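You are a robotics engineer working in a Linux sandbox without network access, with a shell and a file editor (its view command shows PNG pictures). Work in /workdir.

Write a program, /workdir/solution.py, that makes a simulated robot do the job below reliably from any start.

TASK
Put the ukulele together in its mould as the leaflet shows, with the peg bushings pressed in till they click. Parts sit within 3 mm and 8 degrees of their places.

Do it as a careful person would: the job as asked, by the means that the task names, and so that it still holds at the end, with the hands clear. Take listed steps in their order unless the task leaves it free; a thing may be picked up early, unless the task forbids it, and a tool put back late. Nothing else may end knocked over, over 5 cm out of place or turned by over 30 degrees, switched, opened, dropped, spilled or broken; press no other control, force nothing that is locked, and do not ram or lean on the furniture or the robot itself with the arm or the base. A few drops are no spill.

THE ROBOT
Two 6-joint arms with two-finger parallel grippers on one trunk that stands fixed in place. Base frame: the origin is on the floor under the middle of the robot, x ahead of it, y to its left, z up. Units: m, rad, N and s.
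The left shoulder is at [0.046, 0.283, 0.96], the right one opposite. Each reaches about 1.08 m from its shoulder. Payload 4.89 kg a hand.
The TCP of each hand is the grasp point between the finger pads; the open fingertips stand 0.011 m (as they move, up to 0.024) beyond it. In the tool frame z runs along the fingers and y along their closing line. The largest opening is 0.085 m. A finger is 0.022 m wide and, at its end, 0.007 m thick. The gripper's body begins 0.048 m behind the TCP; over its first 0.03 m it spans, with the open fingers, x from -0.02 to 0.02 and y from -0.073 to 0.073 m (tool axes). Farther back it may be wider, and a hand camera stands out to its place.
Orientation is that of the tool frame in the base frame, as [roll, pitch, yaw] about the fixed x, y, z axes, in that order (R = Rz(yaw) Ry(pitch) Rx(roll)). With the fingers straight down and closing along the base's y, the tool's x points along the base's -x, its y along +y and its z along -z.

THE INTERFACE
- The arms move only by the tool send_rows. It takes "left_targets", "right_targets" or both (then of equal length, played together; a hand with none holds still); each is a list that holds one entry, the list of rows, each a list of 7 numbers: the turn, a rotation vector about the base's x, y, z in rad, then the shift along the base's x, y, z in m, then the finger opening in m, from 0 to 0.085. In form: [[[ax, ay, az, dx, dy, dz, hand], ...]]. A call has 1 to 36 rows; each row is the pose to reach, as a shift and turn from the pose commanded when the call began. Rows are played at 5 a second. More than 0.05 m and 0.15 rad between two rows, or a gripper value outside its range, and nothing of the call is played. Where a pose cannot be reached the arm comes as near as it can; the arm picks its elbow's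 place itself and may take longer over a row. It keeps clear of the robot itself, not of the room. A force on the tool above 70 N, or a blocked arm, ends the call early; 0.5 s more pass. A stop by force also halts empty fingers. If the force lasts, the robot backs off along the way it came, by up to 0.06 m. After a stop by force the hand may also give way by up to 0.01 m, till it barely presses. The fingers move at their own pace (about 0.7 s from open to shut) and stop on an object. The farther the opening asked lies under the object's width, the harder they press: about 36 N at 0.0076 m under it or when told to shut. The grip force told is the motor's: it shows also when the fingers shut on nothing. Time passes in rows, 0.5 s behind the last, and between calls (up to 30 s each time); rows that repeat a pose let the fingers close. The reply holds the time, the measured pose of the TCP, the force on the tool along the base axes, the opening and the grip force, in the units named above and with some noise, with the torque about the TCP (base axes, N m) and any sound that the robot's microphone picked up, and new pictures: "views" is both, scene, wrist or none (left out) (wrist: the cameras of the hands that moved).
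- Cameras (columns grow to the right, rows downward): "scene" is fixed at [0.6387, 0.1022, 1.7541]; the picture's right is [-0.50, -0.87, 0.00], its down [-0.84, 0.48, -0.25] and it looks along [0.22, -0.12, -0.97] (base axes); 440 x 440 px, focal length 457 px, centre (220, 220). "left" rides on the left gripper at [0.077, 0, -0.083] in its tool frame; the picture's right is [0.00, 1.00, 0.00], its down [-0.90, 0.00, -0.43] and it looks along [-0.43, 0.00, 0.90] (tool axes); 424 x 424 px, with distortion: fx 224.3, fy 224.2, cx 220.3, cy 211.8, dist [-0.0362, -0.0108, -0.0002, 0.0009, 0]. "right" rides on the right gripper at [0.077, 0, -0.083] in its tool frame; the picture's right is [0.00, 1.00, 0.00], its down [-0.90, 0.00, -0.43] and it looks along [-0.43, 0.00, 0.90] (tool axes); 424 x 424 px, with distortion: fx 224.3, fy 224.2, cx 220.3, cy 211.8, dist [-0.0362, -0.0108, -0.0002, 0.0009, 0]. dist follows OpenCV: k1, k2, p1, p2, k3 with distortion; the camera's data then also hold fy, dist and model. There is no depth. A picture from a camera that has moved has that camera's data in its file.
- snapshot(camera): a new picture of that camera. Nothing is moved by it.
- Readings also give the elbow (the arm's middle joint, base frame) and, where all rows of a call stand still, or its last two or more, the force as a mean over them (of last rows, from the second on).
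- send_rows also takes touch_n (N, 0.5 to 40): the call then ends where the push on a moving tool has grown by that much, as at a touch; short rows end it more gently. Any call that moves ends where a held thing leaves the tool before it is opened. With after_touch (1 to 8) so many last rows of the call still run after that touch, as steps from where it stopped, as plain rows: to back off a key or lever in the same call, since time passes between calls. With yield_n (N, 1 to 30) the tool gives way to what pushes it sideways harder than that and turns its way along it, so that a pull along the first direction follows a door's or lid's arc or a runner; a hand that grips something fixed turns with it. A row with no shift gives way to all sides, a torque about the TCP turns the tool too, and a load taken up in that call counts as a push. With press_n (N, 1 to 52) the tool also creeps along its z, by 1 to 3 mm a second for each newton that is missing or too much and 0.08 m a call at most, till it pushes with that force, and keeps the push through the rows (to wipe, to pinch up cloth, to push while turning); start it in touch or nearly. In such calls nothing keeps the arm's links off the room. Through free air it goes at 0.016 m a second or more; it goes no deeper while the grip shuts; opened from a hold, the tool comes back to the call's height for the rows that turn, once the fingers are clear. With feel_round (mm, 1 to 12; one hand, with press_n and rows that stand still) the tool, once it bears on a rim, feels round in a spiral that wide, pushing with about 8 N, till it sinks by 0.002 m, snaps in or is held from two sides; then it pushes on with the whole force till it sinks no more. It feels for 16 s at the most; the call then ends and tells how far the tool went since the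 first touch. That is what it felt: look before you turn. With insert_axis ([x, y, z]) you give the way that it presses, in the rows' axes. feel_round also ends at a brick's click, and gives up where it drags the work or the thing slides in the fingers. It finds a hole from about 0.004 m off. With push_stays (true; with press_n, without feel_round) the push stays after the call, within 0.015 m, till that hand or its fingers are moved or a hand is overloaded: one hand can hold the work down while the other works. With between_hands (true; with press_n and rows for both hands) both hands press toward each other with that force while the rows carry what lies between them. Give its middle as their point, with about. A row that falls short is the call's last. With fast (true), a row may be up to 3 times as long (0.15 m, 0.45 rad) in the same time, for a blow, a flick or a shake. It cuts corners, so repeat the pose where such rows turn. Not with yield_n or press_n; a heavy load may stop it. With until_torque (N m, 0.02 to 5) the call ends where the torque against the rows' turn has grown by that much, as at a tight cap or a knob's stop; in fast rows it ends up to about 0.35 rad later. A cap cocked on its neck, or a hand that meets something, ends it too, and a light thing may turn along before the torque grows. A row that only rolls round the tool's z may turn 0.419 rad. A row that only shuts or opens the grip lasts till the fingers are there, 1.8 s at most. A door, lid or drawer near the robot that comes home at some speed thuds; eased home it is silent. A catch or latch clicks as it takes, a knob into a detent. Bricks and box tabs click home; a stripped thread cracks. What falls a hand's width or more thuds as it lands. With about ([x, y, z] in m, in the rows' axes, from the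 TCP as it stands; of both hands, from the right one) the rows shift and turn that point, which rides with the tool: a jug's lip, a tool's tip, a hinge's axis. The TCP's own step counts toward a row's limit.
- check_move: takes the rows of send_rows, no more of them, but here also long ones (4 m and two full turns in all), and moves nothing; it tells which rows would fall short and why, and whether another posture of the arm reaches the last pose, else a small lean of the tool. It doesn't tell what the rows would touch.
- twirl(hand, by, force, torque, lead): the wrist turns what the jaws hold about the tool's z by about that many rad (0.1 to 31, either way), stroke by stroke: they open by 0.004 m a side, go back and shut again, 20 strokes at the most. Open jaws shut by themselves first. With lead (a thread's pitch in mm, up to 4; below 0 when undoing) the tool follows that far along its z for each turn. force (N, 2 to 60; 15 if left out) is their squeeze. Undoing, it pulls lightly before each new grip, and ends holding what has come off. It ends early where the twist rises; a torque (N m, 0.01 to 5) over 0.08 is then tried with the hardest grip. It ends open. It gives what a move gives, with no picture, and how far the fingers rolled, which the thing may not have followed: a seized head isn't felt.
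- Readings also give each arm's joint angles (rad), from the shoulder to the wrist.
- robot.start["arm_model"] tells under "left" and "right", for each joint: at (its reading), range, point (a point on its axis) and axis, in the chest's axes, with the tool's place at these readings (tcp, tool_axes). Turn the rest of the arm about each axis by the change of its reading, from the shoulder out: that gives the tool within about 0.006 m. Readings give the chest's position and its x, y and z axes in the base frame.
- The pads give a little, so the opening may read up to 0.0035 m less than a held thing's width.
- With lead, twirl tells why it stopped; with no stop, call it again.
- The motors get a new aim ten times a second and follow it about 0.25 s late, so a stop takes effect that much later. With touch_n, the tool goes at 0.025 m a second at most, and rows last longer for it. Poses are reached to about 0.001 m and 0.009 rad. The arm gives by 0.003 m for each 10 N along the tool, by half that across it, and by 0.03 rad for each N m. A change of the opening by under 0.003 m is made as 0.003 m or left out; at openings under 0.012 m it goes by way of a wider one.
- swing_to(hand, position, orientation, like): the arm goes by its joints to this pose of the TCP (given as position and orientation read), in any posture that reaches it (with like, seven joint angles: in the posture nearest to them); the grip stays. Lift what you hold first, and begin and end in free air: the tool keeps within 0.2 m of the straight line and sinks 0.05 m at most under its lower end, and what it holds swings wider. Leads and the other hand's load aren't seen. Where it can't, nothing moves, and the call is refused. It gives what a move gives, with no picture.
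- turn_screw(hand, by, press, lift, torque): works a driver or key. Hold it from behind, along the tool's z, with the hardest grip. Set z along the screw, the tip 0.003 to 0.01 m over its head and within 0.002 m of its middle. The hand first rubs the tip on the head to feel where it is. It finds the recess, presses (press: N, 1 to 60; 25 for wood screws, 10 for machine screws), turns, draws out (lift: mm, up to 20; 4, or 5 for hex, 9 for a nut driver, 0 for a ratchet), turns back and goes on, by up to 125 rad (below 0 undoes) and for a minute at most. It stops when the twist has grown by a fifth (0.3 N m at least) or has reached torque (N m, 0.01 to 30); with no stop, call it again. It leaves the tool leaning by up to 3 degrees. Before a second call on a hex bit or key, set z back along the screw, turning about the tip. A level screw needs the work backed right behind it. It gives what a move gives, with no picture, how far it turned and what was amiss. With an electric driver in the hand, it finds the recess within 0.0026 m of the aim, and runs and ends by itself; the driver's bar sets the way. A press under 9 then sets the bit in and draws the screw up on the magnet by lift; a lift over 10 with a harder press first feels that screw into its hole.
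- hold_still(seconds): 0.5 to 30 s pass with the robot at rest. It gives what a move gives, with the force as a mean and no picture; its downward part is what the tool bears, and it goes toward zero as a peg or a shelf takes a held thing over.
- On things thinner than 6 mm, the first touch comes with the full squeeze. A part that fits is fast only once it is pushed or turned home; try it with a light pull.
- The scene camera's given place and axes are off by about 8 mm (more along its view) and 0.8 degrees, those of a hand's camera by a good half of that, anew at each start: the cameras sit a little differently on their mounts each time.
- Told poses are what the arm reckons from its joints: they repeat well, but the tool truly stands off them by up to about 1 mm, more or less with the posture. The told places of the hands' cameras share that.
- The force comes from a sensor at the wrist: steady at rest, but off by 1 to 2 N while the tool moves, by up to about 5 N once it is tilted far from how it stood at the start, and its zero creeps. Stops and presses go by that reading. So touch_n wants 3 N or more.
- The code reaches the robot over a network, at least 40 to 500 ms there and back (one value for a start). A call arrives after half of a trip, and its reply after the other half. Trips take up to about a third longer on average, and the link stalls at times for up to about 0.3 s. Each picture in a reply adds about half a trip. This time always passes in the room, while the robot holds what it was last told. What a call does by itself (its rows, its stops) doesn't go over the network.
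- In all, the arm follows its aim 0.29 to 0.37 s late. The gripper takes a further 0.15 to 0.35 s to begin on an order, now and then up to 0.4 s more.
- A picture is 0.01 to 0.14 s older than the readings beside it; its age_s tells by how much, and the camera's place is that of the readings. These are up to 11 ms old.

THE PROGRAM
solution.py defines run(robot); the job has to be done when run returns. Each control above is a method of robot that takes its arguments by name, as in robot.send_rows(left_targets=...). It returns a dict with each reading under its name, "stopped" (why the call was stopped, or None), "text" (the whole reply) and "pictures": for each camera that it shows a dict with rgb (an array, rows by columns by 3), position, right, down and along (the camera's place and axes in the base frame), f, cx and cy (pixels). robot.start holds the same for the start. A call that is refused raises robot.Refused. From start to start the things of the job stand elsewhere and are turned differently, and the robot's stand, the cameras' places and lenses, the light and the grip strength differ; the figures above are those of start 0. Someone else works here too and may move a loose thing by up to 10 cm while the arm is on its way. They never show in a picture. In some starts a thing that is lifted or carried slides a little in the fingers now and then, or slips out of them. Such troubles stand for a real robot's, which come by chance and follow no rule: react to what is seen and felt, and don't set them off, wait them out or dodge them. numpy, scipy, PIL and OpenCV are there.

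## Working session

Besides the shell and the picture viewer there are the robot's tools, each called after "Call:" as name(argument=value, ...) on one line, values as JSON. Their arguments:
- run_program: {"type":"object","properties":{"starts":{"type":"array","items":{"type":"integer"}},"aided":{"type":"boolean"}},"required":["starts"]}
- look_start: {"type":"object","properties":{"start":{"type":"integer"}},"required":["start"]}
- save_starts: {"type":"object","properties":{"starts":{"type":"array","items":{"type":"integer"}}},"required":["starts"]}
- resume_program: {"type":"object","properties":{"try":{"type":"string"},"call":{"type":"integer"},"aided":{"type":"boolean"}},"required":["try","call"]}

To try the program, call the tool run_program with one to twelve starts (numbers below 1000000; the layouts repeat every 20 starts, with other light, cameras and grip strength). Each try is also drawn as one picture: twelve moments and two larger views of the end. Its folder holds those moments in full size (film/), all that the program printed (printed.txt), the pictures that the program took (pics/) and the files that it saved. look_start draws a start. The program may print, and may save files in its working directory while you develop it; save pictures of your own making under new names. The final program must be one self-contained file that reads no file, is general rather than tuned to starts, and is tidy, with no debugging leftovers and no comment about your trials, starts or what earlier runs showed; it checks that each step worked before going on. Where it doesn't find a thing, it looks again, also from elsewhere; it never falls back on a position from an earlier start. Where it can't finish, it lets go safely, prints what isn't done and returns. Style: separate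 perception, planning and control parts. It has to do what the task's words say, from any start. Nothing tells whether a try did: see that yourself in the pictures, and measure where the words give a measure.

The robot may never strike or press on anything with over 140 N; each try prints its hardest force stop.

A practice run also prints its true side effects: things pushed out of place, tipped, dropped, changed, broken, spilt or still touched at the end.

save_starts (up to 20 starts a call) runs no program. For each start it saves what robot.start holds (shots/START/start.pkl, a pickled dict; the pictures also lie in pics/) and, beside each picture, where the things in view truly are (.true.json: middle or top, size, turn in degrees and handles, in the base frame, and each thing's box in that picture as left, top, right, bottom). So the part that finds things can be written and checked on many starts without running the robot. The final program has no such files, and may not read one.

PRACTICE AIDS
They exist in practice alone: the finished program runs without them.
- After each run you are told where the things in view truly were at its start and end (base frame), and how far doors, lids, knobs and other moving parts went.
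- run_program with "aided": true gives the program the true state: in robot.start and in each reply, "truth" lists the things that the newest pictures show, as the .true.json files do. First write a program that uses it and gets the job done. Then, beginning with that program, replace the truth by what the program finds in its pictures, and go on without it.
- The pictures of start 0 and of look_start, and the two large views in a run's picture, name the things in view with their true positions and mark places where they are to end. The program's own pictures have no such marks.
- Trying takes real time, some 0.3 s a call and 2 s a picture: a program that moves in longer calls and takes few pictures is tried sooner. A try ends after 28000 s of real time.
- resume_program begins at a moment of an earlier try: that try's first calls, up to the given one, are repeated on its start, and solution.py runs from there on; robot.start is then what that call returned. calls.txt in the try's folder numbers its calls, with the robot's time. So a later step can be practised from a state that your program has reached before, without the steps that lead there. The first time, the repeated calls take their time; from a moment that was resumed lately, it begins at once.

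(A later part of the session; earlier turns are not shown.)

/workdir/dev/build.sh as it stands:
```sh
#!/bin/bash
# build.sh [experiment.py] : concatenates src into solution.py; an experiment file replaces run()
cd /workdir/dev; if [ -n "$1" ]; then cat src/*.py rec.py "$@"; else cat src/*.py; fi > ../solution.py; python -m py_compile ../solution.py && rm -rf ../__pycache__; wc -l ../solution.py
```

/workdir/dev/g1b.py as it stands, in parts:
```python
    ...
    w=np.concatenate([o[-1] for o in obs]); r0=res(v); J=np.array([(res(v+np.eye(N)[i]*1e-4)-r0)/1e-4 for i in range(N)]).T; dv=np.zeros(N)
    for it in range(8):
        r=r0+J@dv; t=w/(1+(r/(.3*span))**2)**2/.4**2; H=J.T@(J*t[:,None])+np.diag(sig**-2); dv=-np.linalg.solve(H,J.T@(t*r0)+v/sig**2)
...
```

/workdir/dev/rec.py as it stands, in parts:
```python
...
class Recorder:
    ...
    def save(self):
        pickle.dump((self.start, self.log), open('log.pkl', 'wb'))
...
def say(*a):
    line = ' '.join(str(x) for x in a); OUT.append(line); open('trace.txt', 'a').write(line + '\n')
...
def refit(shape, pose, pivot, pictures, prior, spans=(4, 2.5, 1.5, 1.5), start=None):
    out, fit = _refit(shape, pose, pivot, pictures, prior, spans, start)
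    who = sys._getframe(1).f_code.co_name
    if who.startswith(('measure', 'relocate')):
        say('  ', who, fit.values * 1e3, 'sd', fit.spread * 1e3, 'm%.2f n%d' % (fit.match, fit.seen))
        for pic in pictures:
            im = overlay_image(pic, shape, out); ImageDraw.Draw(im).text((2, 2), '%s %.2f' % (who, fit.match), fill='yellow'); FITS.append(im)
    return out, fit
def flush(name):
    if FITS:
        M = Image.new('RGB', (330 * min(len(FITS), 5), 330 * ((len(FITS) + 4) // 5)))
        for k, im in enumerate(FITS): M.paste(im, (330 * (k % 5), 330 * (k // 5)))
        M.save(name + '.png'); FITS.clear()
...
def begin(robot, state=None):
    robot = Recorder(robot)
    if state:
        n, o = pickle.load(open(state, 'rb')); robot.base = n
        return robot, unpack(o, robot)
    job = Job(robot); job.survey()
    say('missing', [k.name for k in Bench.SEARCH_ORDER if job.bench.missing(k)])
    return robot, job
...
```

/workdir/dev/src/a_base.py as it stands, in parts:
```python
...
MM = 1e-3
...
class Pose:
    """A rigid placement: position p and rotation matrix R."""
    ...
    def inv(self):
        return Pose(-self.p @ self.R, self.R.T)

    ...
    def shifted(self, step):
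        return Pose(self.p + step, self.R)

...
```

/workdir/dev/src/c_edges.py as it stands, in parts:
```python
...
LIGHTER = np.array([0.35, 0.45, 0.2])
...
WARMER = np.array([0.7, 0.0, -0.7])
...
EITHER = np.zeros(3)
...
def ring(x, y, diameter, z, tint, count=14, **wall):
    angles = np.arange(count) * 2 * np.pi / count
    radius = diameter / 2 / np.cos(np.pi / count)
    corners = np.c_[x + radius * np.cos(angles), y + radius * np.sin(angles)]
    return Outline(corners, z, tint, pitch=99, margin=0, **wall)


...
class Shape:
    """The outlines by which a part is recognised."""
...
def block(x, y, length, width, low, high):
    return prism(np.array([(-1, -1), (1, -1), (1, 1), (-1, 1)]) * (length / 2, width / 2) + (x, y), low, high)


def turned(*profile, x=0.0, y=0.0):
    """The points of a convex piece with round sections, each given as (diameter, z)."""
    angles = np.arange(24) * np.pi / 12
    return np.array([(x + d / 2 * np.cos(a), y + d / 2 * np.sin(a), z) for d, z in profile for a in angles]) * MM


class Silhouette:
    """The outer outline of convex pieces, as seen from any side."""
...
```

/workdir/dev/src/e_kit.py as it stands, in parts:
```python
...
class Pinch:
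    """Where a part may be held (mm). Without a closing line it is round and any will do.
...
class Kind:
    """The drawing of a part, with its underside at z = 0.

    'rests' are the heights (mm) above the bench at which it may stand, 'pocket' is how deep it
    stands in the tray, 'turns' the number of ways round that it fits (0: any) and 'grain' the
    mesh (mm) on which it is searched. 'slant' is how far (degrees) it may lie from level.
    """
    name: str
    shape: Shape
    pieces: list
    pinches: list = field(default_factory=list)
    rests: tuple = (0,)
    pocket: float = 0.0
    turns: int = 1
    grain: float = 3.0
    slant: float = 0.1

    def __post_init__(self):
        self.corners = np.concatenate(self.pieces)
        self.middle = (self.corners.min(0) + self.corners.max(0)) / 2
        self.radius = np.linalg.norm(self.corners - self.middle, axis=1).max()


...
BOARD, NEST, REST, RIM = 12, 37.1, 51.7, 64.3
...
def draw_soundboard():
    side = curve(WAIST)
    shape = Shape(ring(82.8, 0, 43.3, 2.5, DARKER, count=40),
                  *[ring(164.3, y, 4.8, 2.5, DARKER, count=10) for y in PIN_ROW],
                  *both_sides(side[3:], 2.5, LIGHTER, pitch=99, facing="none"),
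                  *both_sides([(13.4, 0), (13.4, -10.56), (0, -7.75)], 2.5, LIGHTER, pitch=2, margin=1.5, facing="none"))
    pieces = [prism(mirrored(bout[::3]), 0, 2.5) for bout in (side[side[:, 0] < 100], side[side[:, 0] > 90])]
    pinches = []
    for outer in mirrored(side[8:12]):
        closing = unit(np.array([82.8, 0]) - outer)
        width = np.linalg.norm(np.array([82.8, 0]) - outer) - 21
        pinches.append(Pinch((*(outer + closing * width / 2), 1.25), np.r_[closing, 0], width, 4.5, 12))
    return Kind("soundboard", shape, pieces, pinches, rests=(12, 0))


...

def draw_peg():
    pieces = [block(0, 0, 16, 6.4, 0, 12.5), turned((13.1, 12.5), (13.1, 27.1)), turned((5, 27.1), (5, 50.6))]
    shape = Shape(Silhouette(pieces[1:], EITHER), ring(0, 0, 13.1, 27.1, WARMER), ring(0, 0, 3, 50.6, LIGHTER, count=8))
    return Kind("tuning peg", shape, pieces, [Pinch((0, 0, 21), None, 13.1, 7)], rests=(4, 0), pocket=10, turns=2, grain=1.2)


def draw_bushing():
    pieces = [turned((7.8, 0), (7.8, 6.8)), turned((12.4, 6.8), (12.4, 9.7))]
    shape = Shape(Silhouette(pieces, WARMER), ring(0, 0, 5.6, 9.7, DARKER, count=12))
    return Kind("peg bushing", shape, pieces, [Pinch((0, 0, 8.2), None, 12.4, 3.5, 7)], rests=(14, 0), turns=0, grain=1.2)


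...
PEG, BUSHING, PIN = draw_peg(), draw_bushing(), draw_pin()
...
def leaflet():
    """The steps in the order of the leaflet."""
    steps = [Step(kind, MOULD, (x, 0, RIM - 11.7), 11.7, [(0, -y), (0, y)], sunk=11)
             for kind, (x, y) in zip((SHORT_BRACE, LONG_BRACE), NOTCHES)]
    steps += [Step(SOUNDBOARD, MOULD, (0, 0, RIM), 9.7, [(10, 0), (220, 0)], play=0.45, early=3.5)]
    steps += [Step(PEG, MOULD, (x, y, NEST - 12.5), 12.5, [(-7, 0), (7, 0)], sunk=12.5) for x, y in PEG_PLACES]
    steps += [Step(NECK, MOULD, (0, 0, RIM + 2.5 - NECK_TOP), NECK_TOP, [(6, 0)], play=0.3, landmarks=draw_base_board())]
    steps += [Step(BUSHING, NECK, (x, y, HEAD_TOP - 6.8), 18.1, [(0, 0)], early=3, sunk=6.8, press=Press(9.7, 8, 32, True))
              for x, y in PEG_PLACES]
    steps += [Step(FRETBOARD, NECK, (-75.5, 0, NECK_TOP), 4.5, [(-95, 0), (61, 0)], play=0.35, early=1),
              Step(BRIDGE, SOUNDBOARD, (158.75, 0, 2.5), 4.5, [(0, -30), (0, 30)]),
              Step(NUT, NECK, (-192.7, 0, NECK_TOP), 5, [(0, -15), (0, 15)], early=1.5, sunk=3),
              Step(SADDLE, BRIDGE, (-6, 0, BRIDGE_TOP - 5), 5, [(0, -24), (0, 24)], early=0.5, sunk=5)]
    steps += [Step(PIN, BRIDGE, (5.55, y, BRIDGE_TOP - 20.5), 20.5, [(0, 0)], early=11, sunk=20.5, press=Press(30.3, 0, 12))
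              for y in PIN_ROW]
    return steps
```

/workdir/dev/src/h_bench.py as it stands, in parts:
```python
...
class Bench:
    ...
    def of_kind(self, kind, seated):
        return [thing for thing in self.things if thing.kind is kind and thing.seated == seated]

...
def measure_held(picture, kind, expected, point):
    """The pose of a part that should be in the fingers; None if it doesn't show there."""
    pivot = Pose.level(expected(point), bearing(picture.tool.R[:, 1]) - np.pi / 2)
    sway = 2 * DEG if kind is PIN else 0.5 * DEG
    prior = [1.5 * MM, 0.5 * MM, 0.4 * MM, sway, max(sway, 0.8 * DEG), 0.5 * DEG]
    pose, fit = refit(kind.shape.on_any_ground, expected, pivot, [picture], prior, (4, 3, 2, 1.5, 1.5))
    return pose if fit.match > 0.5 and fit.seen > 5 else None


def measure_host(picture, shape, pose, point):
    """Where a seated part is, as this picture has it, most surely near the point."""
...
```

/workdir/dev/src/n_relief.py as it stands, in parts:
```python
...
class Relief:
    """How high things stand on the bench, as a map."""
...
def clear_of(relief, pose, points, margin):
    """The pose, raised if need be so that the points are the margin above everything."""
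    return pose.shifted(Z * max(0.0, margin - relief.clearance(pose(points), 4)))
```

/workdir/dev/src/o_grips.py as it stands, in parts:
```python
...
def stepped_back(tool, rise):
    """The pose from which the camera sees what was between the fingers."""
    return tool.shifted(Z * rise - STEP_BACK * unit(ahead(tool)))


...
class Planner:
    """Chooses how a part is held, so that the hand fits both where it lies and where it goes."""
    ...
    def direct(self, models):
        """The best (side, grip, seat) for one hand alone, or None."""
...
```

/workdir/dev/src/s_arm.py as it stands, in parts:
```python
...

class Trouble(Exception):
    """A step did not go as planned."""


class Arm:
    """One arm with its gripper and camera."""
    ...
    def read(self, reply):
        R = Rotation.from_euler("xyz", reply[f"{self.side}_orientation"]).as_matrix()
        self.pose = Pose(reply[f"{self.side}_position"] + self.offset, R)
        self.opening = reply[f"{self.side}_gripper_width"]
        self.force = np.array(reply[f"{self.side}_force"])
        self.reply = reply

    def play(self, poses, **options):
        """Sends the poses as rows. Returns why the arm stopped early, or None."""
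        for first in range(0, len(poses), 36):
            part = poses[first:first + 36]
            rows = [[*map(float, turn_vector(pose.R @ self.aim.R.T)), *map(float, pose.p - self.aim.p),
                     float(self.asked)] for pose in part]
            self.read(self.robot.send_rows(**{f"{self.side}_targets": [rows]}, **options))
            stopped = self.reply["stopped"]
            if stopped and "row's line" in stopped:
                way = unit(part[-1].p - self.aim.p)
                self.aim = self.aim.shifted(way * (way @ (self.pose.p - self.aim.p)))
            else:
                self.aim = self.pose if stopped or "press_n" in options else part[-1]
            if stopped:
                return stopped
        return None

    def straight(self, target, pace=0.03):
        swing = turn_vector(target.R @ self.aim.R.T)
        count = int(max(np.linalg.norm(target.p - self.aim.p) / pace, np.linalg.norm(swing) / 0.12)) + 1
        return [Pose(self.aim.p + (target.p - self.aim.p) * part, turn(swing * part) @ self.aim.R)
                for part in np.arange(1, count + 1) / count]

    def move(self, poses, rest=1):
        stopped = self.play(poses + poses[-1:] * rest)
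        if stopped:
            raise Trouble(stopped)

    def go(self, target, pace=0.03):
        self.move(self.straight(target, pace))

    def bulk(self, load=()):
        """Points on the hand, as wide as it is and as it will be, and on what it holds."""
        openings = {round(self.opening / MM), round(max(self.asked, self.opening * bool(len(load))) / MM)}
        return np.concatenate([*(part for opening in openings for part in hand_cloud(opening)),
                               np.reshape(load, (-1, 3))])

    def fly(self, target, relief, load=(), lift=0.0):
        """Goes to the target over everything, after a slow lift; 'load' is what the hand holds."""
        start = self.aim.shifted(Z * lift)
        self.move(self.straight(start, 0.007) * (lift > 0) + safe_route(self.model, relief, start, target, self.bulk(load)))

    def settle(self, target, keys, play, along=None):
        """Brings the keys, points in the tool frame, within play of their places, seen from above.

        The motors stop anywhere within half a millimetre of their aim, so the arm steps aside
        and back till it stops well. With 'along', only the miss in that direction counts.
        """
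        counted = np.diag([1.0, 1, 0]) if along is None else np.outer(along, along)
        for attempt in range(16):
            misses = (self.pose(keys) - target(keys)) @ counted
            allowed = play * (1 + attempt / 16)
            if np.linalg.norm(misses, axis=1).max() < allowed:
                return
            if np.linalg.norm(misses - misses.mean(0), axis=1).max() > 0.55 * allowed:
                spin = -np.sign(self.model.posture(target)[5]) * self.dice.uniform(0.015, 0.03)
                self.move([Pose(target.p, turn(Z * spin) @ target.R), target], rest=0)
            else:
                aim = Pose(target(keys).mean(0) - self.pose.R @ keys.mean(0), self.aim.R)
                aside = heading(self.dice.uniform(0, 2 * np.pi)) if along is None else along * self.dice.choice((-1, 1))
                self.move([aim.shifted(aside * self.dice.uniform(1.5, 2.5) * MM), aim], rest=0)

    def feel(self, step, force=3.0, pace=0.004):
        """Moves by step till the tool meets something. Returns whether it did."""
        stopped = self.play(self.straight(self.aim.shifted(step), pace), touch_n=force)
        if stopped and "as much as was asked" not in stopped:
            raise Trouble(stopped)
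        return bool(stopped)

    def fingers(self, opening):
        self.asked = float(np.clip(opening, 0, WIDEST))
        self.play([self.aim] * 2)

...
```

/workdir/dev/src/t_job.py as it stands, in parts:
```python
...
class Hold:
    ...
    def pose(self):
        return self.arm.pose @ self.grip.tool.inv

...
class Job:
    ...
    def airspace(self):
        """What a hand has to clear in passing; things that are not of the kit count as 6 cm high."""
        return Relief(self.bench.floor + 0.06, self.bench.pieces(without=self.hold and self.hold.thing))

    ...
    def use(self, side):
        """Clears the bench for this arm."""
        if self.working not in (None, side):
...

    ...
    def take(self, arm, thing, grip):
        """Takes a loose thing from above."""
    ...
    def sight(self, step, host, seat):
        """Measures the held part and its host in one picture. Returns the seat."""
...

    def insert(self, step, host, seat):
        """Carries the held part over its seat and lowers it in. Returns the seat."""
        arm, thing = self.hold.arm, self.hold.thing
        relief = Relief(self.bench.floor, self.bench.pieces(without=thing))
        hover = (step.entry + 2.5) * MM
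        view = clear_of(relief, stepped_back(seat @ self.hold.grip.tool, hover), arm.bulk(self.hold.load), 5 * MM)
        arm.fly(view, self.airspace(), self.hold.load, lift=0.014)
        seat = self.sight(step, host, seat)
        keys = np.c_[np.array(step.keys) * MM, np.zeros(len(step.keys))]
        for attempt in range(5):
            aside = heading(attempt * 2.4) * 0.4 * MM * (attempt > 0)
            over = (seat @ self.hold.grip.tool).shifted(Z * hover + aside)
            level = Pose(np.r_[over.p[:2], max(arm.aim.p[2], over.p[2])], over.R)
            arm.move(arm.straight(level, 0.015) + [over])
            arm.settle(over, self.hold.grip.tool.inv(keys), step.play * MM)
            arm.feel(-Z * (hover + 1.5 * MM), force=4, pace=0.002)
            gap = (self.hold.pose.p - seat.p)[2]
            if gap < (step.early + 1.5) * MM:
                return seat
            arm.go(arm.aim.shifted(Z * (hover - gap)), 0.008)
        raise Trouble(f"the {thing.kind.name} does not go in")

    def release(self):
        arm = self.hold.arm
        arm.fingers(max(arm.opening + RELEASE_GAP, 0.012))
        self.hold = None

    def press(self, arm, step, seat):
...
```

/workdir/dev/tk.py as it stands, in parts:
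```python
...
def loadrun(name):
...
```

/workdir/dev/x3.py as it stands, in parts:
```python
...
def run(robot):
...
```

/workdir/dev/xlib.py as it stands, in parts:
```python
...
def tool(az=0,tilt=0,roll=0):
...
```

```bash
cd /workdir/dev; cat > q1.py <<'E'
from tk import *
start,log=loadrun('012_start22')
for i,(m,kw,r) in enumerate(log):
    if 46<=i<=76 and m=='send_rows':
        rows=np.array((kw.get('left_targets') or kw.get('right_targets'))[0])
        print(i+1,len(rows),'t',r['t'],np.array(r['left_position'])*1e3,r['left_orientation'],r['left_force'],r['left_gripper_width'],'rows',rows[0,:6]*1e3,rows[-1,:6]*1e3,(r['stopped'] or '')[:30])
E
python q1.py
```

```text
47 2 t 95.8 [972.6 260.  821.9] [-3.131, -0.456, -0.791] [1.2, -0.7, -0.1] 0.0124 rows [ 0.    0.    0.    1.65 -1.06 -0.01] [ 0.    0.    0.   -0.15  0.04 -0.01] 
48 2 t 96.9 [972.5 260.  821.5] [-3.131, -0.456, -0.791] [1.2, -1.2, -0.5] 0.0124 rows [ 0.    0.    0.   -0.26 -2.03  0.  ] [0. 0. 0. 0. 0. 0.] 
49 2 t 98.1 [972.2 260.1 821.6] [-3.131, -0.456, -0.791] [1.0, -1.1, -0.4] 0.0124 rows [ 0.    0.    0.    2.13 -0.92  0.  ] [0. 0. 0. 0. 0. 0.] 
50 2 t 99.2 [972.3 260.1 821.6] [-3.131, -0.456, -0.791] [0.7, -0.3, -0.3] 0.0124 rows [0.   0.   0.   2.36 0.04 0.  ] [0. 0. 0. 0. 0. 0.] 
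51 2 t 100.4 [972.2 259.6 821.5] [-3.131, -0.456, -0.791] [1.2, -0.2, 0.2] 0.0124 rows [0.   0.   0.   2.18 0.47 0.  ] [0. 0. 0. 0. 0. 0.] 
52 2 t 101.5 [972.1 259.6 821.6] [-3.131, -0.456, -0.791] [1.0, -0.5, -0.2] 0.0124 rows [0.   0.   0.   1.06 2.11 0.  ] [0. 0. 0. 0. 0. 0.] 
53 2 t 102.7 [972.3 259.8 821.4] [-3.131, -0.456, -0.791] [0.7, -0.4, -0.1] 0.0124 rows [ 0.    0.    0.   -1.74 -0.46  0.  ] [0. 0. 0. 0. 0. 0.] 
54 2 t 103.9 [972.2 259.7 821. ] [-3.131, -0.456, -0.791] [0.9, -1.0, 0.5] 0.0124 rows [ 0.    0.    0.   -1.35  0.71  0.  ] [0. 0. 0. 0. 0. 0.] 
55 2 t 105.0 [972.5 259.9 821.3] [-3.131, -0.456, -0.791] [0.5, -1.1, 0.3] 0.0124 rows [0.   0.   0.   1.54 1.53 0.  ] [0. 0. 0. 0. 0. 0.] 
56 2 t 106.2 [972.6 260.1 821.3] [-3.131, -0.456, -0.791] [0.7, -0.8, 0.6] 0.0124 rows [ 0.    0.    0.   -1.27 -1.69  0.  ] [0. 0. 0. 0. 0. 0.] 
57 2 t 107.3 [972.6 260.2 821.9] [-3.131, -0.456, -0.791] [0.9, -0.5, 0.0] 0.0124 rows [ 0.    0.    0.   -1.86  1.67  0.  ] [0. 0. 0. 0. 0. 0.] 
58 2 t 108.6 [972.3 260.3 821.6] [-3.131, -0.456, -0.791] [0.7, -0.7, -0.4] 0.0124 rows [ 0.    0.    0.    2.17 -0.26  0.  ] [0. 0. 0. 0. 0. 0.] 
59 2 t 110.0 [972.2 260.  821.5] [-3.131, -0.456, -0.791] [1.1, -0.7, 0.1] 0.0124 rows [ 0.    0.    0.   -1.28 -1.77  0.  ] [0. 0. 0. 0. 0. 0.] 
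60 2 t 111.1 [972.3 260.  821.5] [-3.131, -0.456, -0.791] [0.6, -0.6, -0.1] 0.0124 rows [ 0.    0.    0.   -1.25  1.05  0.  ] [0. 0. 0. 0. 0. 0.] 
61 2 t 112.3 [972.5 260.  821. ] [-3.131, -0.456, -0.791] [0.5, -0.5, 0.1] 0.0124 rows [ 0.    0.    0.   -0.36 -1.99  0.  ] [0. 0. 0. 0. 0. 0.] 
62 2 t 113.4 [972.  259.9 821.9] [-3.131, -0.456, -0.791] [0.6, -0.7, 0.0] 0.0124 rows [ 0.    0.    0.   -0.73  1.85  0.  ] [0. 0. 0. 0. 0. 0.] 
63 9 t 115.1 [972.3 259.4 817.6] [-3.131, -0.456, -0.791] [1.2, -1.4, -0.3] 0.0124 rows [ 0.    0.    0.    0.    0.   -1.83] [  0.    0.    0.    0.    0.  -16.5] stopped in row 5 (left hand): 
64 2 t 116.5 [972.3 259.5 820.8] [-3.131, -0.456, -0.791] [0.5, -0.7, -0.7] 0.0124 rows [0.   0.   0.   0.   0.   3.55] [0.   0.   0.   0.   0.   3.55] 
65 3 t 117.8 [972.3 259.5 820.9] [-3.131, -0.456, -0.791] [0.6, -0.8, -0.8] 0.0124 rows [ 0.    0.    0.   -0.14  0.23  0.01] [ 0.    0.    0.   -0.14  0.23  0.01] 
66 9 t 119.4 [972.2 259.4 817.9] [-3.131, -0.456, -0.791] [1.0, -1.2, -0.3] 0.0124 rows [ 0.    0.    0.    0.    0.   -1.83] [  0.    0.    0.    0.    0.  -16.5] stopped in row 5 (left hand): 
67 2 t 120.6 [973.  259.8 820.7] [-3.131, -0.456, -0.791] [1.0, -0.9, -0.9] 0.0124 rows [0.   0.   0.   0.   0.   3.25] [0.   0.   0.   0.   0.   3.25] 
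68 3 t 121.9 [973.  259.8 820.7] [-3.131, -0.456, -0.791] [0.7, -0.8, -0.6] 0.0124 rows [ 0.    0.    0.    0.33 -0.67  0.01] [ 0.    0.    0.    0.33 -0.67  0.01] 
69 2 t 123.1 [972.6 258.7 820.6] [-3.131, -0.456, -0.791] [0.8, -0.4, -0.2] 0.0124 rows [ 0.    0.    0.    1.72 -1.52 -0.01] [ 0.    0.    0.   -0.15  0.04 -0.01] 
70 2 t 124.2 [972.1 259.8 820.6] [-3.131, -0.456, -0.791] [0.4, -0.5, -0.3] 0.0124 rows [ 0.    0.    0.   -1.3   1.61  0.  ] [0. 0. 0. 0. 0. 0.] 
71 2 t 125.4 [972.1 259.5 821.3] [-3.131, -0.456, -0.791] [0.8, -0.7, 0.3] 0.0124 rows [ 0.    0.    0.   -0.91  1.88  0.  ] [0. 0. 0. 0. 0. 0.] 
72 2 t 126.5 [971.9 259.5 821.1] [-3.131, -0.456, -0.791] [-0.1, -0.3, 0.3] 0.0124 rows [ 0.    0.    0.   -0.99  1.61  0.  ] [0. 0. 0. 0. 0. 0.] 
73 2 t 127.7 [971.9 259.4 820.9] [-3.131, -0.456, -0.791] [0.5, -0.9, -0.3] 0.0124 rows [ 0.    0.    0.    1.33 -1.1   0.  ] [0. 0. 0. 0. 0. 0.] 
74 2 t 128.8 [972.1 259.6 821.1] [-3.131, -0.456, -0.791] [0.9, -0.9, -0.2] 0.0124 rows [ 0.    0.    0.   -1.13 -1.11  0.  ] [0. 0. 0. 0. 0. 0.] 
75 2 t 130.0 [972.3 259.2 820.8] [-3.131, -0.456, -0.791] [0.9, -0.1, -0.2] 0.0124 rows [ 0.    0.    0.    1.13 -1.99  0.  ] [0. 0. 0. 0. 0. 0.] 
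76 9 t 132.7 [972.5 259.2 807.5] [-3.131, -0.456, -0.791] [1.0, -1.0, 1.5] 0.0124 rows [ 0.    0.    0.    0.    0.   -1.83] [  0.    0.    0.    0.    0.  -16.5] stopped in row 9 (left hand): 
77 2 t 134.2 [972.5 259.1 807.4] [-3.131, -0.456, -0.791] [0.9, -0.8, 0.8] 0.0184 rows [0. 0. 0. 0. 0. 0.] [0. 0. 0. 0. 0. 0.] 
```

```bash
cd /workdir/dev; python - <<'E'
import re
def sub(f,a,b):
    s=open(f).read(); assert s.count(a)==1,(f,a,s.count(a)); open(f,'w').write(s.replace(a,b))
sub('src/s_arm.py','''        for attempt in range(16):
            misses = (self.pose(keys) - target(keys)) @ counted
''','''        lags = []
        for attempt in range(16):
            lags.append(self.pose.p - self.aim.p)
            misses = (self.pose(keys) - target(keys)) @ counted
''')
sub('src/s_arm.py','''                aim = Pose(target(keys).mean(0) - self.pose.R @ keys.mean(0), self.aim.R)
''','''                lag = np.sum(lags, 0) / (len(lags) + 1)
                aim = Pose(target(keys).mean(0) - self.pose.R @ keys.mean(0) - lag, self.aim.R)
''')
sub('src/e_kit.py','''    slant: float = 0.1

''','''    slant: float = 0.1
    in_hand: Shape | None = None

''')
sub('src/e_kit.py','''    return Kind("tuning peg", shape, pieces, [Pinch((0, 0, 21), None, 13.1, 7)], rests=(4, 0), pocket=10, turns=2, grain=1.2)''',
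'''    in_hand = Shape(ring(0, 0, 13.1, 27.1, EITHER, count=24), ring(0, 0, 3.6, 50.6, LIGHTER, count=10))
    return Kind("tuning peg", shape, pieces, [Pinch((0, 0, 21), None, 13.1, 7)], rests=(4, 0), pocket=10, turns=2, grain=1.2,
                in_hand=in_hand)''')
sub('src/h_bench.py','refit(kind.shape.on_any_ground, expected,','refit(kind.in_hand or kind.shape.on_any_ground, expected,')
sub('src/h_bench.py','return pose if fit.match > 0.5 and fit.seen > 5 else None\n\n\ndef measure_host','return pose if fit.match > 0.4 and fit.seen > 5 else None\n\n\ndef measure_host')
sub('src/e_kit.py','width, 4.5, 12))','width, 8, 12))')
E
sed -i "1s#.*#STATE = '/workdir/runs/012_start22/state04.pkl'; FIRST = 4; LAST = 20#" x3.py; ./build.sh x3.py
```

```text
1713 ../solution.py
```

Call:
resume_program(try="012_start22", call=79)

```text
start 22: the program ran to its end; ended at 302 s after 100 calls; force stops 0; side effects: uke tuner2 is still touched; picture: runs/013_start22/film.png
truly, at the start (base frame, m): short brace middle [1.008, 0.144, 0.746], turned -3.0 degrees; long brace middle [1.072, 0.089, 0.754], turned 8.0 degrees; soundboard middle [0.752, 0.24, 0.756], turned -94.0 degrees; ukulele neck middle [0.885, 0.194, 0.768], turned -90.0 degrees; fretboard middle [0.703, -0.128, 0.754], turned -87.0 degrees; bridge middle [0.702, 0.05, 0.744], turned -17.0 degrees; tuning peg middle [0.813, 0.055, 0.769], turned -90.0 degrees; bridge pin middle [0.777, 0.06, 0.759], turned -90.0 degrees; tuning peg middle [0.813, 0.013, 0.769], turned -90.0 degrees; tuning peg middle [0.813, -0.029, 0.769], turned -90.0 degrees; tuning peg middle [0.813, -0.071, 0.769], turned -90.0 degrees; string nut middle [0.777, -0.115, 0.756], turned 0.0 degrees; saddle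 middle [0.777, -0.2, 0.756], turned 0.0 degrees; peg bushing middle [0.806, -0.11, 0.759], turned -84.0 degrees; peg bushing middle [0.806, -0.157, 0.759], turned -111.0 degrees; peg bushing middle [0.817, -0.201, 0.759], turned -93.0 degrees
truly, at the end (base frame, m): short brace middle [1.008, 0.144, 0.746], turned -3.0 degrees; long brace middle [1.072, 0.089, 0.754], turned 8.0 degrees; soundboard middle [0.96, -0.124, 0.808], turned -90.0 degrees; ukulele neck middle [0.885, 0.194, 0.768], turned -90.0 degrees; fretboard middle [0.703, -0.128, 0.754], turned -87.0 degrees; bridge middle [0.702, 0.05, 0.744], turned -17.0 degrees; tuning peg middle [0.975, 0.257, 0.791], turned -90.0 degrees; tuning peg middle [0.976, 0.22, 0.791], turned -90.0 degrees; tuning peg middle [0.945, 0.22, 0.804], turned -89.0 degrees; tuning peg middle [0.946, 0.257, 0.791], turned -90.0 degrees; string nut middle [0.777, -0.115, 0.756], turned 0.0 degrees; saddle middle [0.777, -0.2, 0.756], turned 0.0 degrees; peg bushing middle [0.806, -0.11, 0.759], turned -84.0 degrees; peg bushing middle [0.806, -0.157, 0.759], turned -111.0 degrees; peg bushing middle [0.817, -0.201, 0.759], turned -93.0 degrees; peg bushing middle [0.804, -0.231, 0.759], turned -97.0 degrees
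TROUBLE 6 the tuning peg does not go in
```

```bash
cd /workdir; cat runs/013_start22/trace.txt
```

```text
STEP 4 tuning peg call 79 t 0
   relocate [-0.14 -0.19  0.16 -0.04 -0.01  0.  ] sd [0.1  0.09 0.42 1.69 1.71 0.  ] m0.90 n58
   feel 4 asked -17.9 went [  0.3  -0.4 -17.2] False F [ 0.1 -0.4  1.5] w 0.0223
   settle 0 [ 0.04  0.11 -0.33]
   fingers 0.0 12.4 F [-0.5 -1.4  1.4]
   measure_held [ 0.17 -0.08  0.02  0.83 -0.48 -0.  ] sd [0.17 0.23 0.39 7.31 7.01 8.73] m0.75 n20
   measure_host [-0.42  0.18 -0.15 -0.25 -0.07 -0.44] sd [0.08 0.07 0.22 2.55 2.52 2.02] m1.00 n104
   settle 3 [ 0.1  -0.16  0.15  0.11 -0.16  0.12]
   feel 4 asked -16.5 went [ 0.   0.2 -3.4] True F [ 0.1 -0.3  1.4] w 0.0124
   settle 2 [ 0.19 -0.13  0.25  0.2  -0.13  0.22]
   feel 4 asked -16.5 went [  0.   -0.2 -14.1] True F [ 0.5 -0.7  2.1] w 0.0124
   fingers 18.4 18.4 F [ 0.3 -0.4  1.2]
   measure_seated [-0.45  0.25  0.28 -0.39 -0.43  0.  ] sd [0.11 0.09 0.48 4.03 4.61 0.  ] m0.97 n58
   measure_host [-0.35  0.03  0.11 -0.14 -0.23  0.3 ] sd [0.09 0.09 0.24 2.58 2.54 2.38] m0.99 n85
STEP 5 tuning peg call 101 t 185.3
   relocate [ 0.06  0.02  0.07 -0.27  0.1   0.  ] sd [0.1  0.13 0.42 1.71 1.72 0.  ] m0.74 n53
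   feel 4 asked -15.8 went [  0.1   0.2 -16.2] False F [ 0.5 -0.5  1. ] w 0.0223
   settle 0 [-0.49  0.26 -0.38]
   fingers 0.0 12.7 F [ 0.3 -0.5  1. ]
   measure_held [ 0.29 -0.01 -0.06 -1.49 -7.95  0.  ] sd [0.21 0.22 0.39 7.4  8.41 8.73] m0.65 n20
   measure_host [ 0.05  0.22 -0.04 -0.2  -0.14  0.18] sd [0.08 0.08 0.33 2.58 2.57 2.69] m0.98 n52
   settle 2 [-0.09 -0.08 -0.37 -0.1  -0.08 -0.39]
   feel 4 asked -16.5 went [-0.2  0.2 -3.4] True F [-0.6 -0.4  0.7] w 0.0127
   settle 4 [ 0.24  0.03 -0.37  0.23  0.03 -0.39]
   feel 4 asked -16.5 went [-0.2  0.1 -3. ] True F [ 0.5 -0.2  0.5] w 0.0127
   settle 1 [-0.07  0.04  0.22 -0.09  0.04  0.23]
   feel 4 asked -16.5 went [-0.2  0.  -3.7] True F [ 0.4 -0.8  1.2] w 0.0127
   settle 2 [ 0.13  0.17 -0.17  0.14  0.17 -0.18]
   feel 4 asked -16.5 went [-0.3 -0.1 -3.2] True F [-0.4 -0.9  1.7] w 0.0127
   settle 1 [-0.23  0.02 -0.08 -0.25  0.02 -0.08]
   feel 4 asked -16.5 went [  0.3  -0.1 -13.7] True F [ 0.9 -1.   1.7] w 0.0127
   fingers 18.7 18.4 F [ 0.8 -0.9  1.3]
   measure_seated [-0.59 -0.05  0.07 -2.08  0.68  0.  ] sd [0.09 0.11 0.48 4.6  4.61 0.  ] m0.85 n55
   measure_host [-0.16  0.03 -0.12  0.13 -0.07 -0.51] sd [0.11 0.11 0.34 2.58 2.6  3.09] m0.93 n41
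STEP 6 tuning peg call 135 t 235.8
   relocate [-0.17 -0.11  0.06 -0.27  0.15  0.  ] sd [0.09 0.13 0.42 1.72 1.71 0.  ] m0.74 n54
   feel 4 asked -15.0 went [  0.2  -0.1 -15.2] False F [ 0.3 -0.7  1.3] w 0.0223
   settle 0 [-0.05  0.12 -0.31]
   fingers 0.0 13.2 F [ 0.3 -1.   0.9]
   measure_held [-0.43 -0.26  0.03  3.33 -0.62 -0.  ] sd [0.18 0.19 0.39 6.75 7.67 8.73] m0.73 n22
   measure_host [-0.39  0.16 -0.33 -0.36  0.    0.19] sd [0.09 0.07 0.25 2.59 2.53 2.7 ] m0.97 n59
   settle 1 [-0.11 -0.2  -0.01 -0.08 -0.2   0.03]
   feel 4 asked -16.5 went [  0.    0.1 -13.2] True F [ 0.5 -0.9  1.8] w 0.0132
   settle 8 [ 0.09 -0.17 -0.31  0.11 -0.17 -0.27]
   feel 4 asked -16.5 went [  0.1  -0.1 -13.2] True F [ 0.9 -1.3  1.8] w 0.0127
   settle 1 [-0.14 -0.   -0.01 -0.13 -0.    0.03]
   feel 4 asked -16.5 went [  0.2   0.1 -13.3] True F [ 0.5 -0.4  1. ] w 0.0127
   settle 9 [-0.25  0.29 -0.21 -0.23  0.29 -0.17]
   feel 4 asked -16.5 went [ 0.2 -0.6 -2.6] True F [ 0.6 -1.2  1.6] w 0.0127
   settle 3 [-0.22  0.17 -0.11 -0.19  0.17 -0.07]
   feel 4 asked -16.5 went [ -0.1  -0.3 -13.2] True F [ 0.7 -0.7  1.9] w 0.0127
TROUBLE the tuning peg does not go in
```

View /workdir/runs/013_start22/fit06.png

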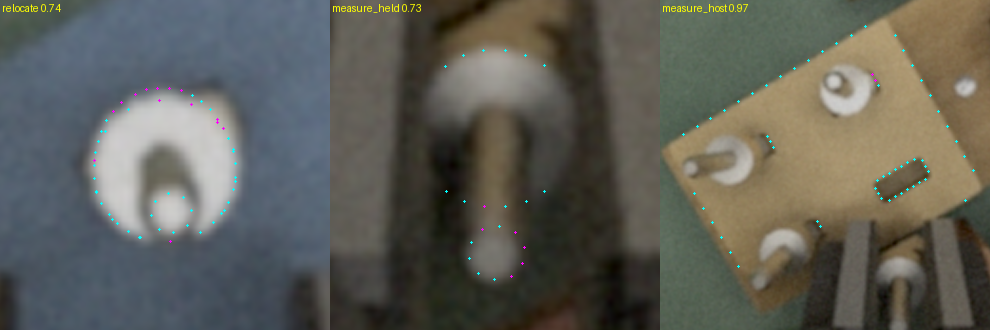

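```bash
cd /workdir/dev; cat > ed.py <<'E'
def sub(f,a,b,n=1):
    f='/workdir/dev/src/'+f if '/' not in f else f
    s=open(f).read(); assert s.count(a)==n,(f,a,s.count(a)); open(f,'w').write(s.replace(a,b))
E
python - <<'E'
from ed import sub
s=open('src/e_kit.py').read()
a=s.index('def draw_peg'); b=s.index('def draw_bushing')
s=s[:a]+'''def draw_peg():
    pieces = [block(0, 0, 16, 6.4, 0, 11.6), turned((13.1, 11.6), (13.1, 26.2)), turned((5, 26.2), (5, 49.7))]
    shape = Shape(Silhouette(pieces[1:], EITHER), ring(0, 0, 13.1, 26.2, WARMER), ring(0, 0, 3, 49.7, LIGHTER, count=8))
    in_hand = Shape(ring(0, 0, 13.1, 26.2, EITHER, count=24), ring(0, 0, 3.6, 49.7, LIGHTER, count=10))
    return Kind("tuning peg", shape, pieces, [Pinch((0, 0, 20), None, 13.1, 7)], rests=(5, 0), pocket=9, turns=2,
                grain=1.2, in_hand=in_hand)


'''+s[b:]
open('src/e_kit.py','w').write(s)
sub('e_kit.py','(x, y, NEST - 12.5), 12.5, [(-7, 0), (7, 0)], sunk=12.5)','(x, y, NEST - 10.1), 10.1, [(-7, 0), (7, 0)], sunk=10.1)')
sub('e_kit.py','18.1, [(0, 0)]','19.6, [(0, 0)]')
E
cat > x4.py <<'E'
def run(robot):
    robot, job = begin(robot, '/workdir/runs/013_start22/state06.pkl')
    for t in job.bench.of_kind(PEG, False): t.pose = t.pose.shifted(Z*MM)
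    step = leaflet()[6]
    host, thing = job.bench.of_kind(step.host, True)[0], job.bench.of_kind(step.kind, False)[0]
    side, grip, seat = Planner(job.bench, thing, step, host.pose).direct({side: arm.model for side, arm in job.arms.items()})
    arm = job.use(side); job.take(arm, thing, grip)
    relief = Relief(job.bench.floor, job.bench.pieces(without=thing)); hover = (step.entry + 2.5) * MM
    view = clear_of(relief, stepped_back(seat @ job.hold.grip.tool, hover), arm.bulk(job.hold.load), 5 * MM)
    arm.fly(view, job.airspace(), job.hold.load, lift=0.014)
    seat = job.sight(step, host, seat)
    for k, (off, mm, n) in enumerate([((0.6,0),2,10), ((0,0.6),2,10), ((-0.7,-0.7),2,10), ((1.2,0),3,10), ((0,-1.2),3,10), ((0.6,0),1,10), ((0,0.6),1,4), ((-0.6,0),2,4)]):
        over = (seat @ job.hold.grip.tool).shifted(Z * hover + np.r_[off,0]*MM)
        arm.go(Pose(np.r_[arm.aim.p[:2], over.p[2]], over.R), 0.008); arm.go(over)
        arm.feel(-Z * (hover + 1.5 * MM), force=4, pace=0.002)
        t = robot.t; p = (job.hold.pose.p - seat.p)*1e3
        arm.play([arm.aim]*2, press_n=n, feel_round=mm, insert_axis=[0,0,-1])
        say('FR', off, mm, n, p, '->', (job.hold.pose.p - seat.p)*1e3, 'dt %.1f' % (robot.t - t), arm.force, arm.opening, arm.reply['stopped'])
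    arm.go(Pose(np.r_[arm.aim.p[:2], over.p[2]], over.R), 0.008); arm.go(view); job.sight(step, host, seat)
    flush('fit'); robot.save()
E
./build.sh x4.py
```

```text
1716 ../solution.py
```

Call:
resume_program(try="013_start22", call=135)

```text
start 22: the program ran to its end; ended at 345 s after 43 calls; force stops 0; side effects: uke tuner2 is still touched; picture: runs/014_start22/film.png
truly, at the start (base frame, m): short brace middle [1.008, 0.144, 0.746], turned -3.0 degrees; long brace middle [1.072, 0.089, 0.754], turned 8.0 degrees; soundboard middle [0.752, 0.24, 0.756], turned -94.0 degrees; ukulele neck middle [0.885, 0.194, 0.768], turned -90.0 degrees; fretboard middle [0.703, -0.128, 0.754], turned -87.0 degrees; bridge middle [0.702, 0.05, 0.744], turned -17.0 degrees; tuning peg middle [0.813, 0.055, 0.769], turned -90.0 degrees; bridge pin middle [0.777, 0.06, 0.759], turned -90.0 degrees; tuning peg middle [0.813, 0.013, 0.769], turned -90.0 degrees; tuning peg middle [0.813, -0.029, 0.769], turned -90.0 degrees; tuning peg middle [0.813, -0.071, 0.769], turned -90.0 degrees; string nut middle [0.777, -0.115, 0.756], turned 0.0 degrees; saddle middle [0.777, -0.2, 0.756], turned 0.0 degrees; peg bushing middle [0.806, -0.11, 0.759], turned -84.0 degrees; peg bushing middle [0.806, -0.157, 0.759], turned -111.0 degrees; peg bushing middle [0.817, -0.201, 0.759], turned -93.0 degrees
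truly, at the end (base frame, m): short brace middle [1.008, 0.144, 0.746], turned -3.0 degrees; long brace middle [1.072, 0.089, 0.754], turned 8.0 degrees; soundboard middle [0.96, -0.124, 0.808], turned -90.0 degrees; ukulele neck middle [0.885, 0.194, 0.768], turned -90.0 degrees; fretboard middle [0.703, -0.128, 0.754], turned -87.0 degrees; bridge middle [0.702, 0.05, 0.744], turned -17.0 degrees; tuning peg middle [0.975, 0.257, 0.791], turned -90.0 degrees; tuning peg middle [0.976, 0.22, 0.791], turned -90.0 degrees; tuning peg middle [0.926, 0.231, 0.806], turned -91.0 degrees; tuning peg middle [0.946, 0.257, 0.791], turned -90.0 degrees; string nut middle [0.777, -0.115, 0.756], turned 0.0 degrees; saddle middle [0.777, -0.2, 0.756], turned 0.0 degrees; peg bushing middle [0.806, -0.11, 0.759], turned -84.0 degrees; peg bushing middle [0.806, -0.157, 0.759], turned -111.0 degrees; peg bushing middle [0.817, -0.201, 0.759], turned -93.0 degrees; peg bushing middle [0.804, -0.231, 0.759], turned -97.0 degrees
```

```bash
cd /workdir; cat runs/014_start22/trace.txt
```

```text
   relocate [-0.15 -0.07  0.1  -0.02  0.12  0.  ] sd [0.09 0.09 0.42 1.69 1.71 0.  ] m0.86 n58
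   feel 4 asked -18.0 went [  0.2   0.1 -18.1] False F [ 0.7 -0.3  1. ] w 0.0223
   settle 1 [-0.05 -0.02  0.03]
   fingers 0.0 12.7 F [ 1.2 -0.7  0.9]
   measure_held [ 0.07 -0.09 -0.01  0.78 -2.44  0.  ] sd [0.18 0.21 0.39 7.21 7.34 8.73] m0.70 n20
   measure_host [-0.11  0.2  -0.2  -0.21 -0.05 -0.39] sd [0.08 0.08 0.25 2.58 2.53 2.65] m0.95 n64
   feel 4 asked -14.1 went [ 0.3  0.  -2.4] True F [ 0.3 -0.8  2. ] w 0.0127
   ! the left tool went since the first touch: [0.0002, 0.0001, -0.0104] stopped in row 2 (left hand): it sank and bears again, or is held from two sides; the commanded pose is now the measured one
FR (0.6, 0) 2 10 [ 0.34  0.35 10.29] -> [-0.13  0.3   0.08] dt 2.8 [ 0.9 -0.8  2. ] 0.0127 stopped in row 2 (left hand): it sank and bears again, or is held from two sides; the commanded pose is now the measured one
   feel 4 asked -14.1 went [ -0.1   0.2 -11.6] True F [ 0.9 -1.   0.8] w 0.0127
   ! the left tool went since the first touch: [-0.002, 0.0, 0.0] stopped in row 2 (left hand): it sank and bears again, or is held from two sides; the commanded pose is now the measured one
FR (0, 0.6) 2 10 [-0.13  0.4  -0.21] -> [-1.42  0.22 -0.15] dt 6.5 [ 1.5 -0.9  1.4] 0.0127 stopped in row 2 (left hand): it sank and bears again, or is held from two sides; the commanded pose is now the measured one
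   feel 4 asked -14.1 went [-0.1 -0.1 -2.3] True F [ 0.1 -0.8  1.4] w 0.0127
   ! the left tool went since the first touch: [-0.0004, -0.0004, -0.0001]
FR (-0.7, -0.7) 2 10 [-0.53 -0.49 10.19] -> [-0.88 -0.7  -0.47] dt 18.2 [2.9 2.1 8.6] 0.0127 None
   feel 4 asked -14.1 went [ 0.3 -0.1 -8.5] True F [-0.1 -0.2  0.9] w 0.0127
   ! the left tool went since the first touch: [-0.0013, 0.0004, -0.0001] stopped in row 2 (left hand): it sank and bears again, or is held from two sides; the commanded pose is now the measured one
FR (1.2, 0) 3 10 [-0.31 -0.81 -0.34] -> [-1.07 -0.7  -0.49] dt 6.7 [2.1 0.1 1.6] 0.0127 stopped in row 2 (left hand): it sank and bears again, or is held from two sides; the commanded pose is now the measured one
   feel 4 asked -14.1 went [-0.3  0.  -2.4] True F [ 0.1 -0.3  0.7] w 0.0127
   ! the left tool went since the first touch: [0.0001, -0.0001, -0.0104] stopped in row 2 (left hand): it sank and bears again, or is held from two sides; the commanded pose is now the measured one
FR (0, -1.2) 3 10 [-0.02 -0.91 10.01] -> [-0.36 -0.81 -0.42] dt 3.7 [ 0.2 -1.   1.7] 0.0127 stopped in row 2 (left hand): it sank and bears again, or is held from two sides; the commanded pose is now the measured one
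   feel 4 asked -14.1 went [-0.1  0.1 -1.5] True F [ 0.6 -0.5  1.3] w 0.0127
   ! the left tool went since the first touch: [-0.0022, -0.0002, -0.0115] stopped in row 2 (left hand): it sank and bears again, or is held from two sides; the commanded pose is now the measured one
FR (0.6, 0) 1 10 [ 1.38 -0.11 11.11] -> [-0.54 -0.32 -0.47] dt 8.1 [ 0.3 -0.9  2. ] 0.0127 stopped in row 2 (left hand): it sank and bears again, or is held from two sides; the commanded pose is now the measured one
   feel 4 asked -14.1 went [-0.2  0.2 -1.9] True F [ 0.5 -1.2  0.2] w 0.0127
   ! the left tool went since the first touch: [-0.0005, -0.0003, -0.0109] stopped in row 2 (left hand): it sank and bears again, or is held from two sides; the commanded pose is now the measured one
FR (0, 0.6) 1 4 [ 0.19  0.45 10.38] -> [-0.22 -0.08 -0.42] dt 4.4 [ 0.8 -1.4  2. ] 0.0127 stopped in row 2 (left hand): it sank and bears again, or is held from two sides; the commanded pose is now the measured one
   feel 4 asked -14.1 went [ -0.1   0.1 -12.3] False F [ 0.5 -0.5  3. ] w 0.0127
   ! the left tool went since the first touch: [-0.0006, 0.0005, 0.0] stopped in row 2 (left hand): it sank and bears again, or is held from two sides; the commanded pose is now the measured one
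FR (-0.6, 0) 2 4 [-0.36 -0.02 -0.31] -> [-0.21  0.24 -0.25] dt 5.8 [ 0.5 -1.5  1.3] 0.0127 stopped in row 2 (left hand): it sank and bears again, or is held from two sides; the commanded pose is now the measured one
   measure_held [ 0.11 -0.08  0.03 -0.49  1.36 -0.  ] sd [0.17 0.19 0.39 6.88 7.71 8.73] m0.75 n20
   measure_host [-0.2   0.25 -0.04 -0.19  0.01  0.28] sd [0.09 0.07 0.24 2.58 2.53 2.62] m0.97 n60
```

```bash
cd /workdir/dev; python - <<'E'
from ed import sub
s=open('src/t_job.py').read()
a=s.index('    def insert('); b=s.index('    def release(')
s=s[:a]+'''    def insert(self, step, host, seat):
        """Carries the held part over its seat and lowers it in. Returns the seat."""
        arm, thing = self.hold.arm, self.hold.thing
        relief = Relief(self.bench.floor, self.bench.pieces(without=thing))
        keys = np.c_[np.array(step.keys) * MM, np.zeros(len(step.keys))]
        hover = (step.entry + 2.5) * MM
        for attempt in range(3):
            view = clear_of(relief, stepped_back(seat @ self.hold.grip.tool, hover), arm.bulk(self.hold.load), 5 * MM)
            if attempt:
                arm.go(arm.aim.shifted(Z * (view.p - arm.aim.p)), 0.008)
                arm.go(view, 0.015)
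            else:
                arm.fly(view, self.airspace(), self.hold.load, lift=0.014)
            seat = self.sight(step, host, seat)
            over = (seat @ self.hold.grip.tool).shifted(Z * hover)
            level = Pose(np.r_[over.p[:2], max(arm.aim.p[2], over.p[2])], over.R)
            arm.move(arm.straight(level, 0.015) + [over])
            arm.settle(over, self.hold.grip.tool.inv(keys), step.play * MM)
            arm.feel(-Z * (hover + 1.5 * MM), force=4, pace=0.002)
            for _ in range(2):
                if (self.hold.pose.p - seat.p)[2] > (step.early + 1.5) * MM:
                    arm.feel_round(1 + attempt)
            if (self.hold.pose.p - seat.p)[2] < (step.early + 1.5) * MM:
                return seat
        raise Trouble(f"the {thing.kind.name} does not go in")

'''+s[b:]
open('src/t_job.py','w').write(s)
sub('s_arm.py','''    def fingers(self''','''    def feel_round(self, width_mm, force=8.0):
        """Searches for a hole from where the held part bears on its rim."""
        if not self.play([self.aim] * 2, press_n=force, feel_round=width_mm, insert_axis=[0, 0, -1]):
            self.aim = self.aim.shifted(-Z * self.force[2] * GIVE)
        if self.opening < MM:
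            raise Trouble("the part has left the fingers")

    def fingers(self''')
sub('s_arm.py','class Trouble(','GIVE = 0.27 * MM\n\n\nclass Trouble(')
sub('s_arm.py','range(16):','range(8):')
sub('s_arm.py','attempt / 16','attempt / 8')
sub('s_arm.py','''        if stopped:
            raise Trouble(stopped)

    def go''','''        if stopped:
            raise Trouble(stopped)
        if rest and np.linalg.norm(self.pose.p - self.aim.p) > 1.3 * MM:
            self.aim = Pose(self.pose.p, self.aim.R)

    def go''')
E
cat >> rec.py <<'E'
_round = Arm.feel_round
def feel_round(self, *a, **k):
    p = self.pose; t = self.robot.t; _round(self, *a, **k); say('   round', a, 'went', (self.pose.p - p.p) * 1e3, 'F', self.force, 'dt %.1f' % (self.robot.t - t))
Arm.feel_round = feel_round
E
sed -i "1s#.*#STATE = None; FIRST = 2; LAST = 20#" x3.py; ./build.sh x3.py
```

```text
1733 ../solution.py
```

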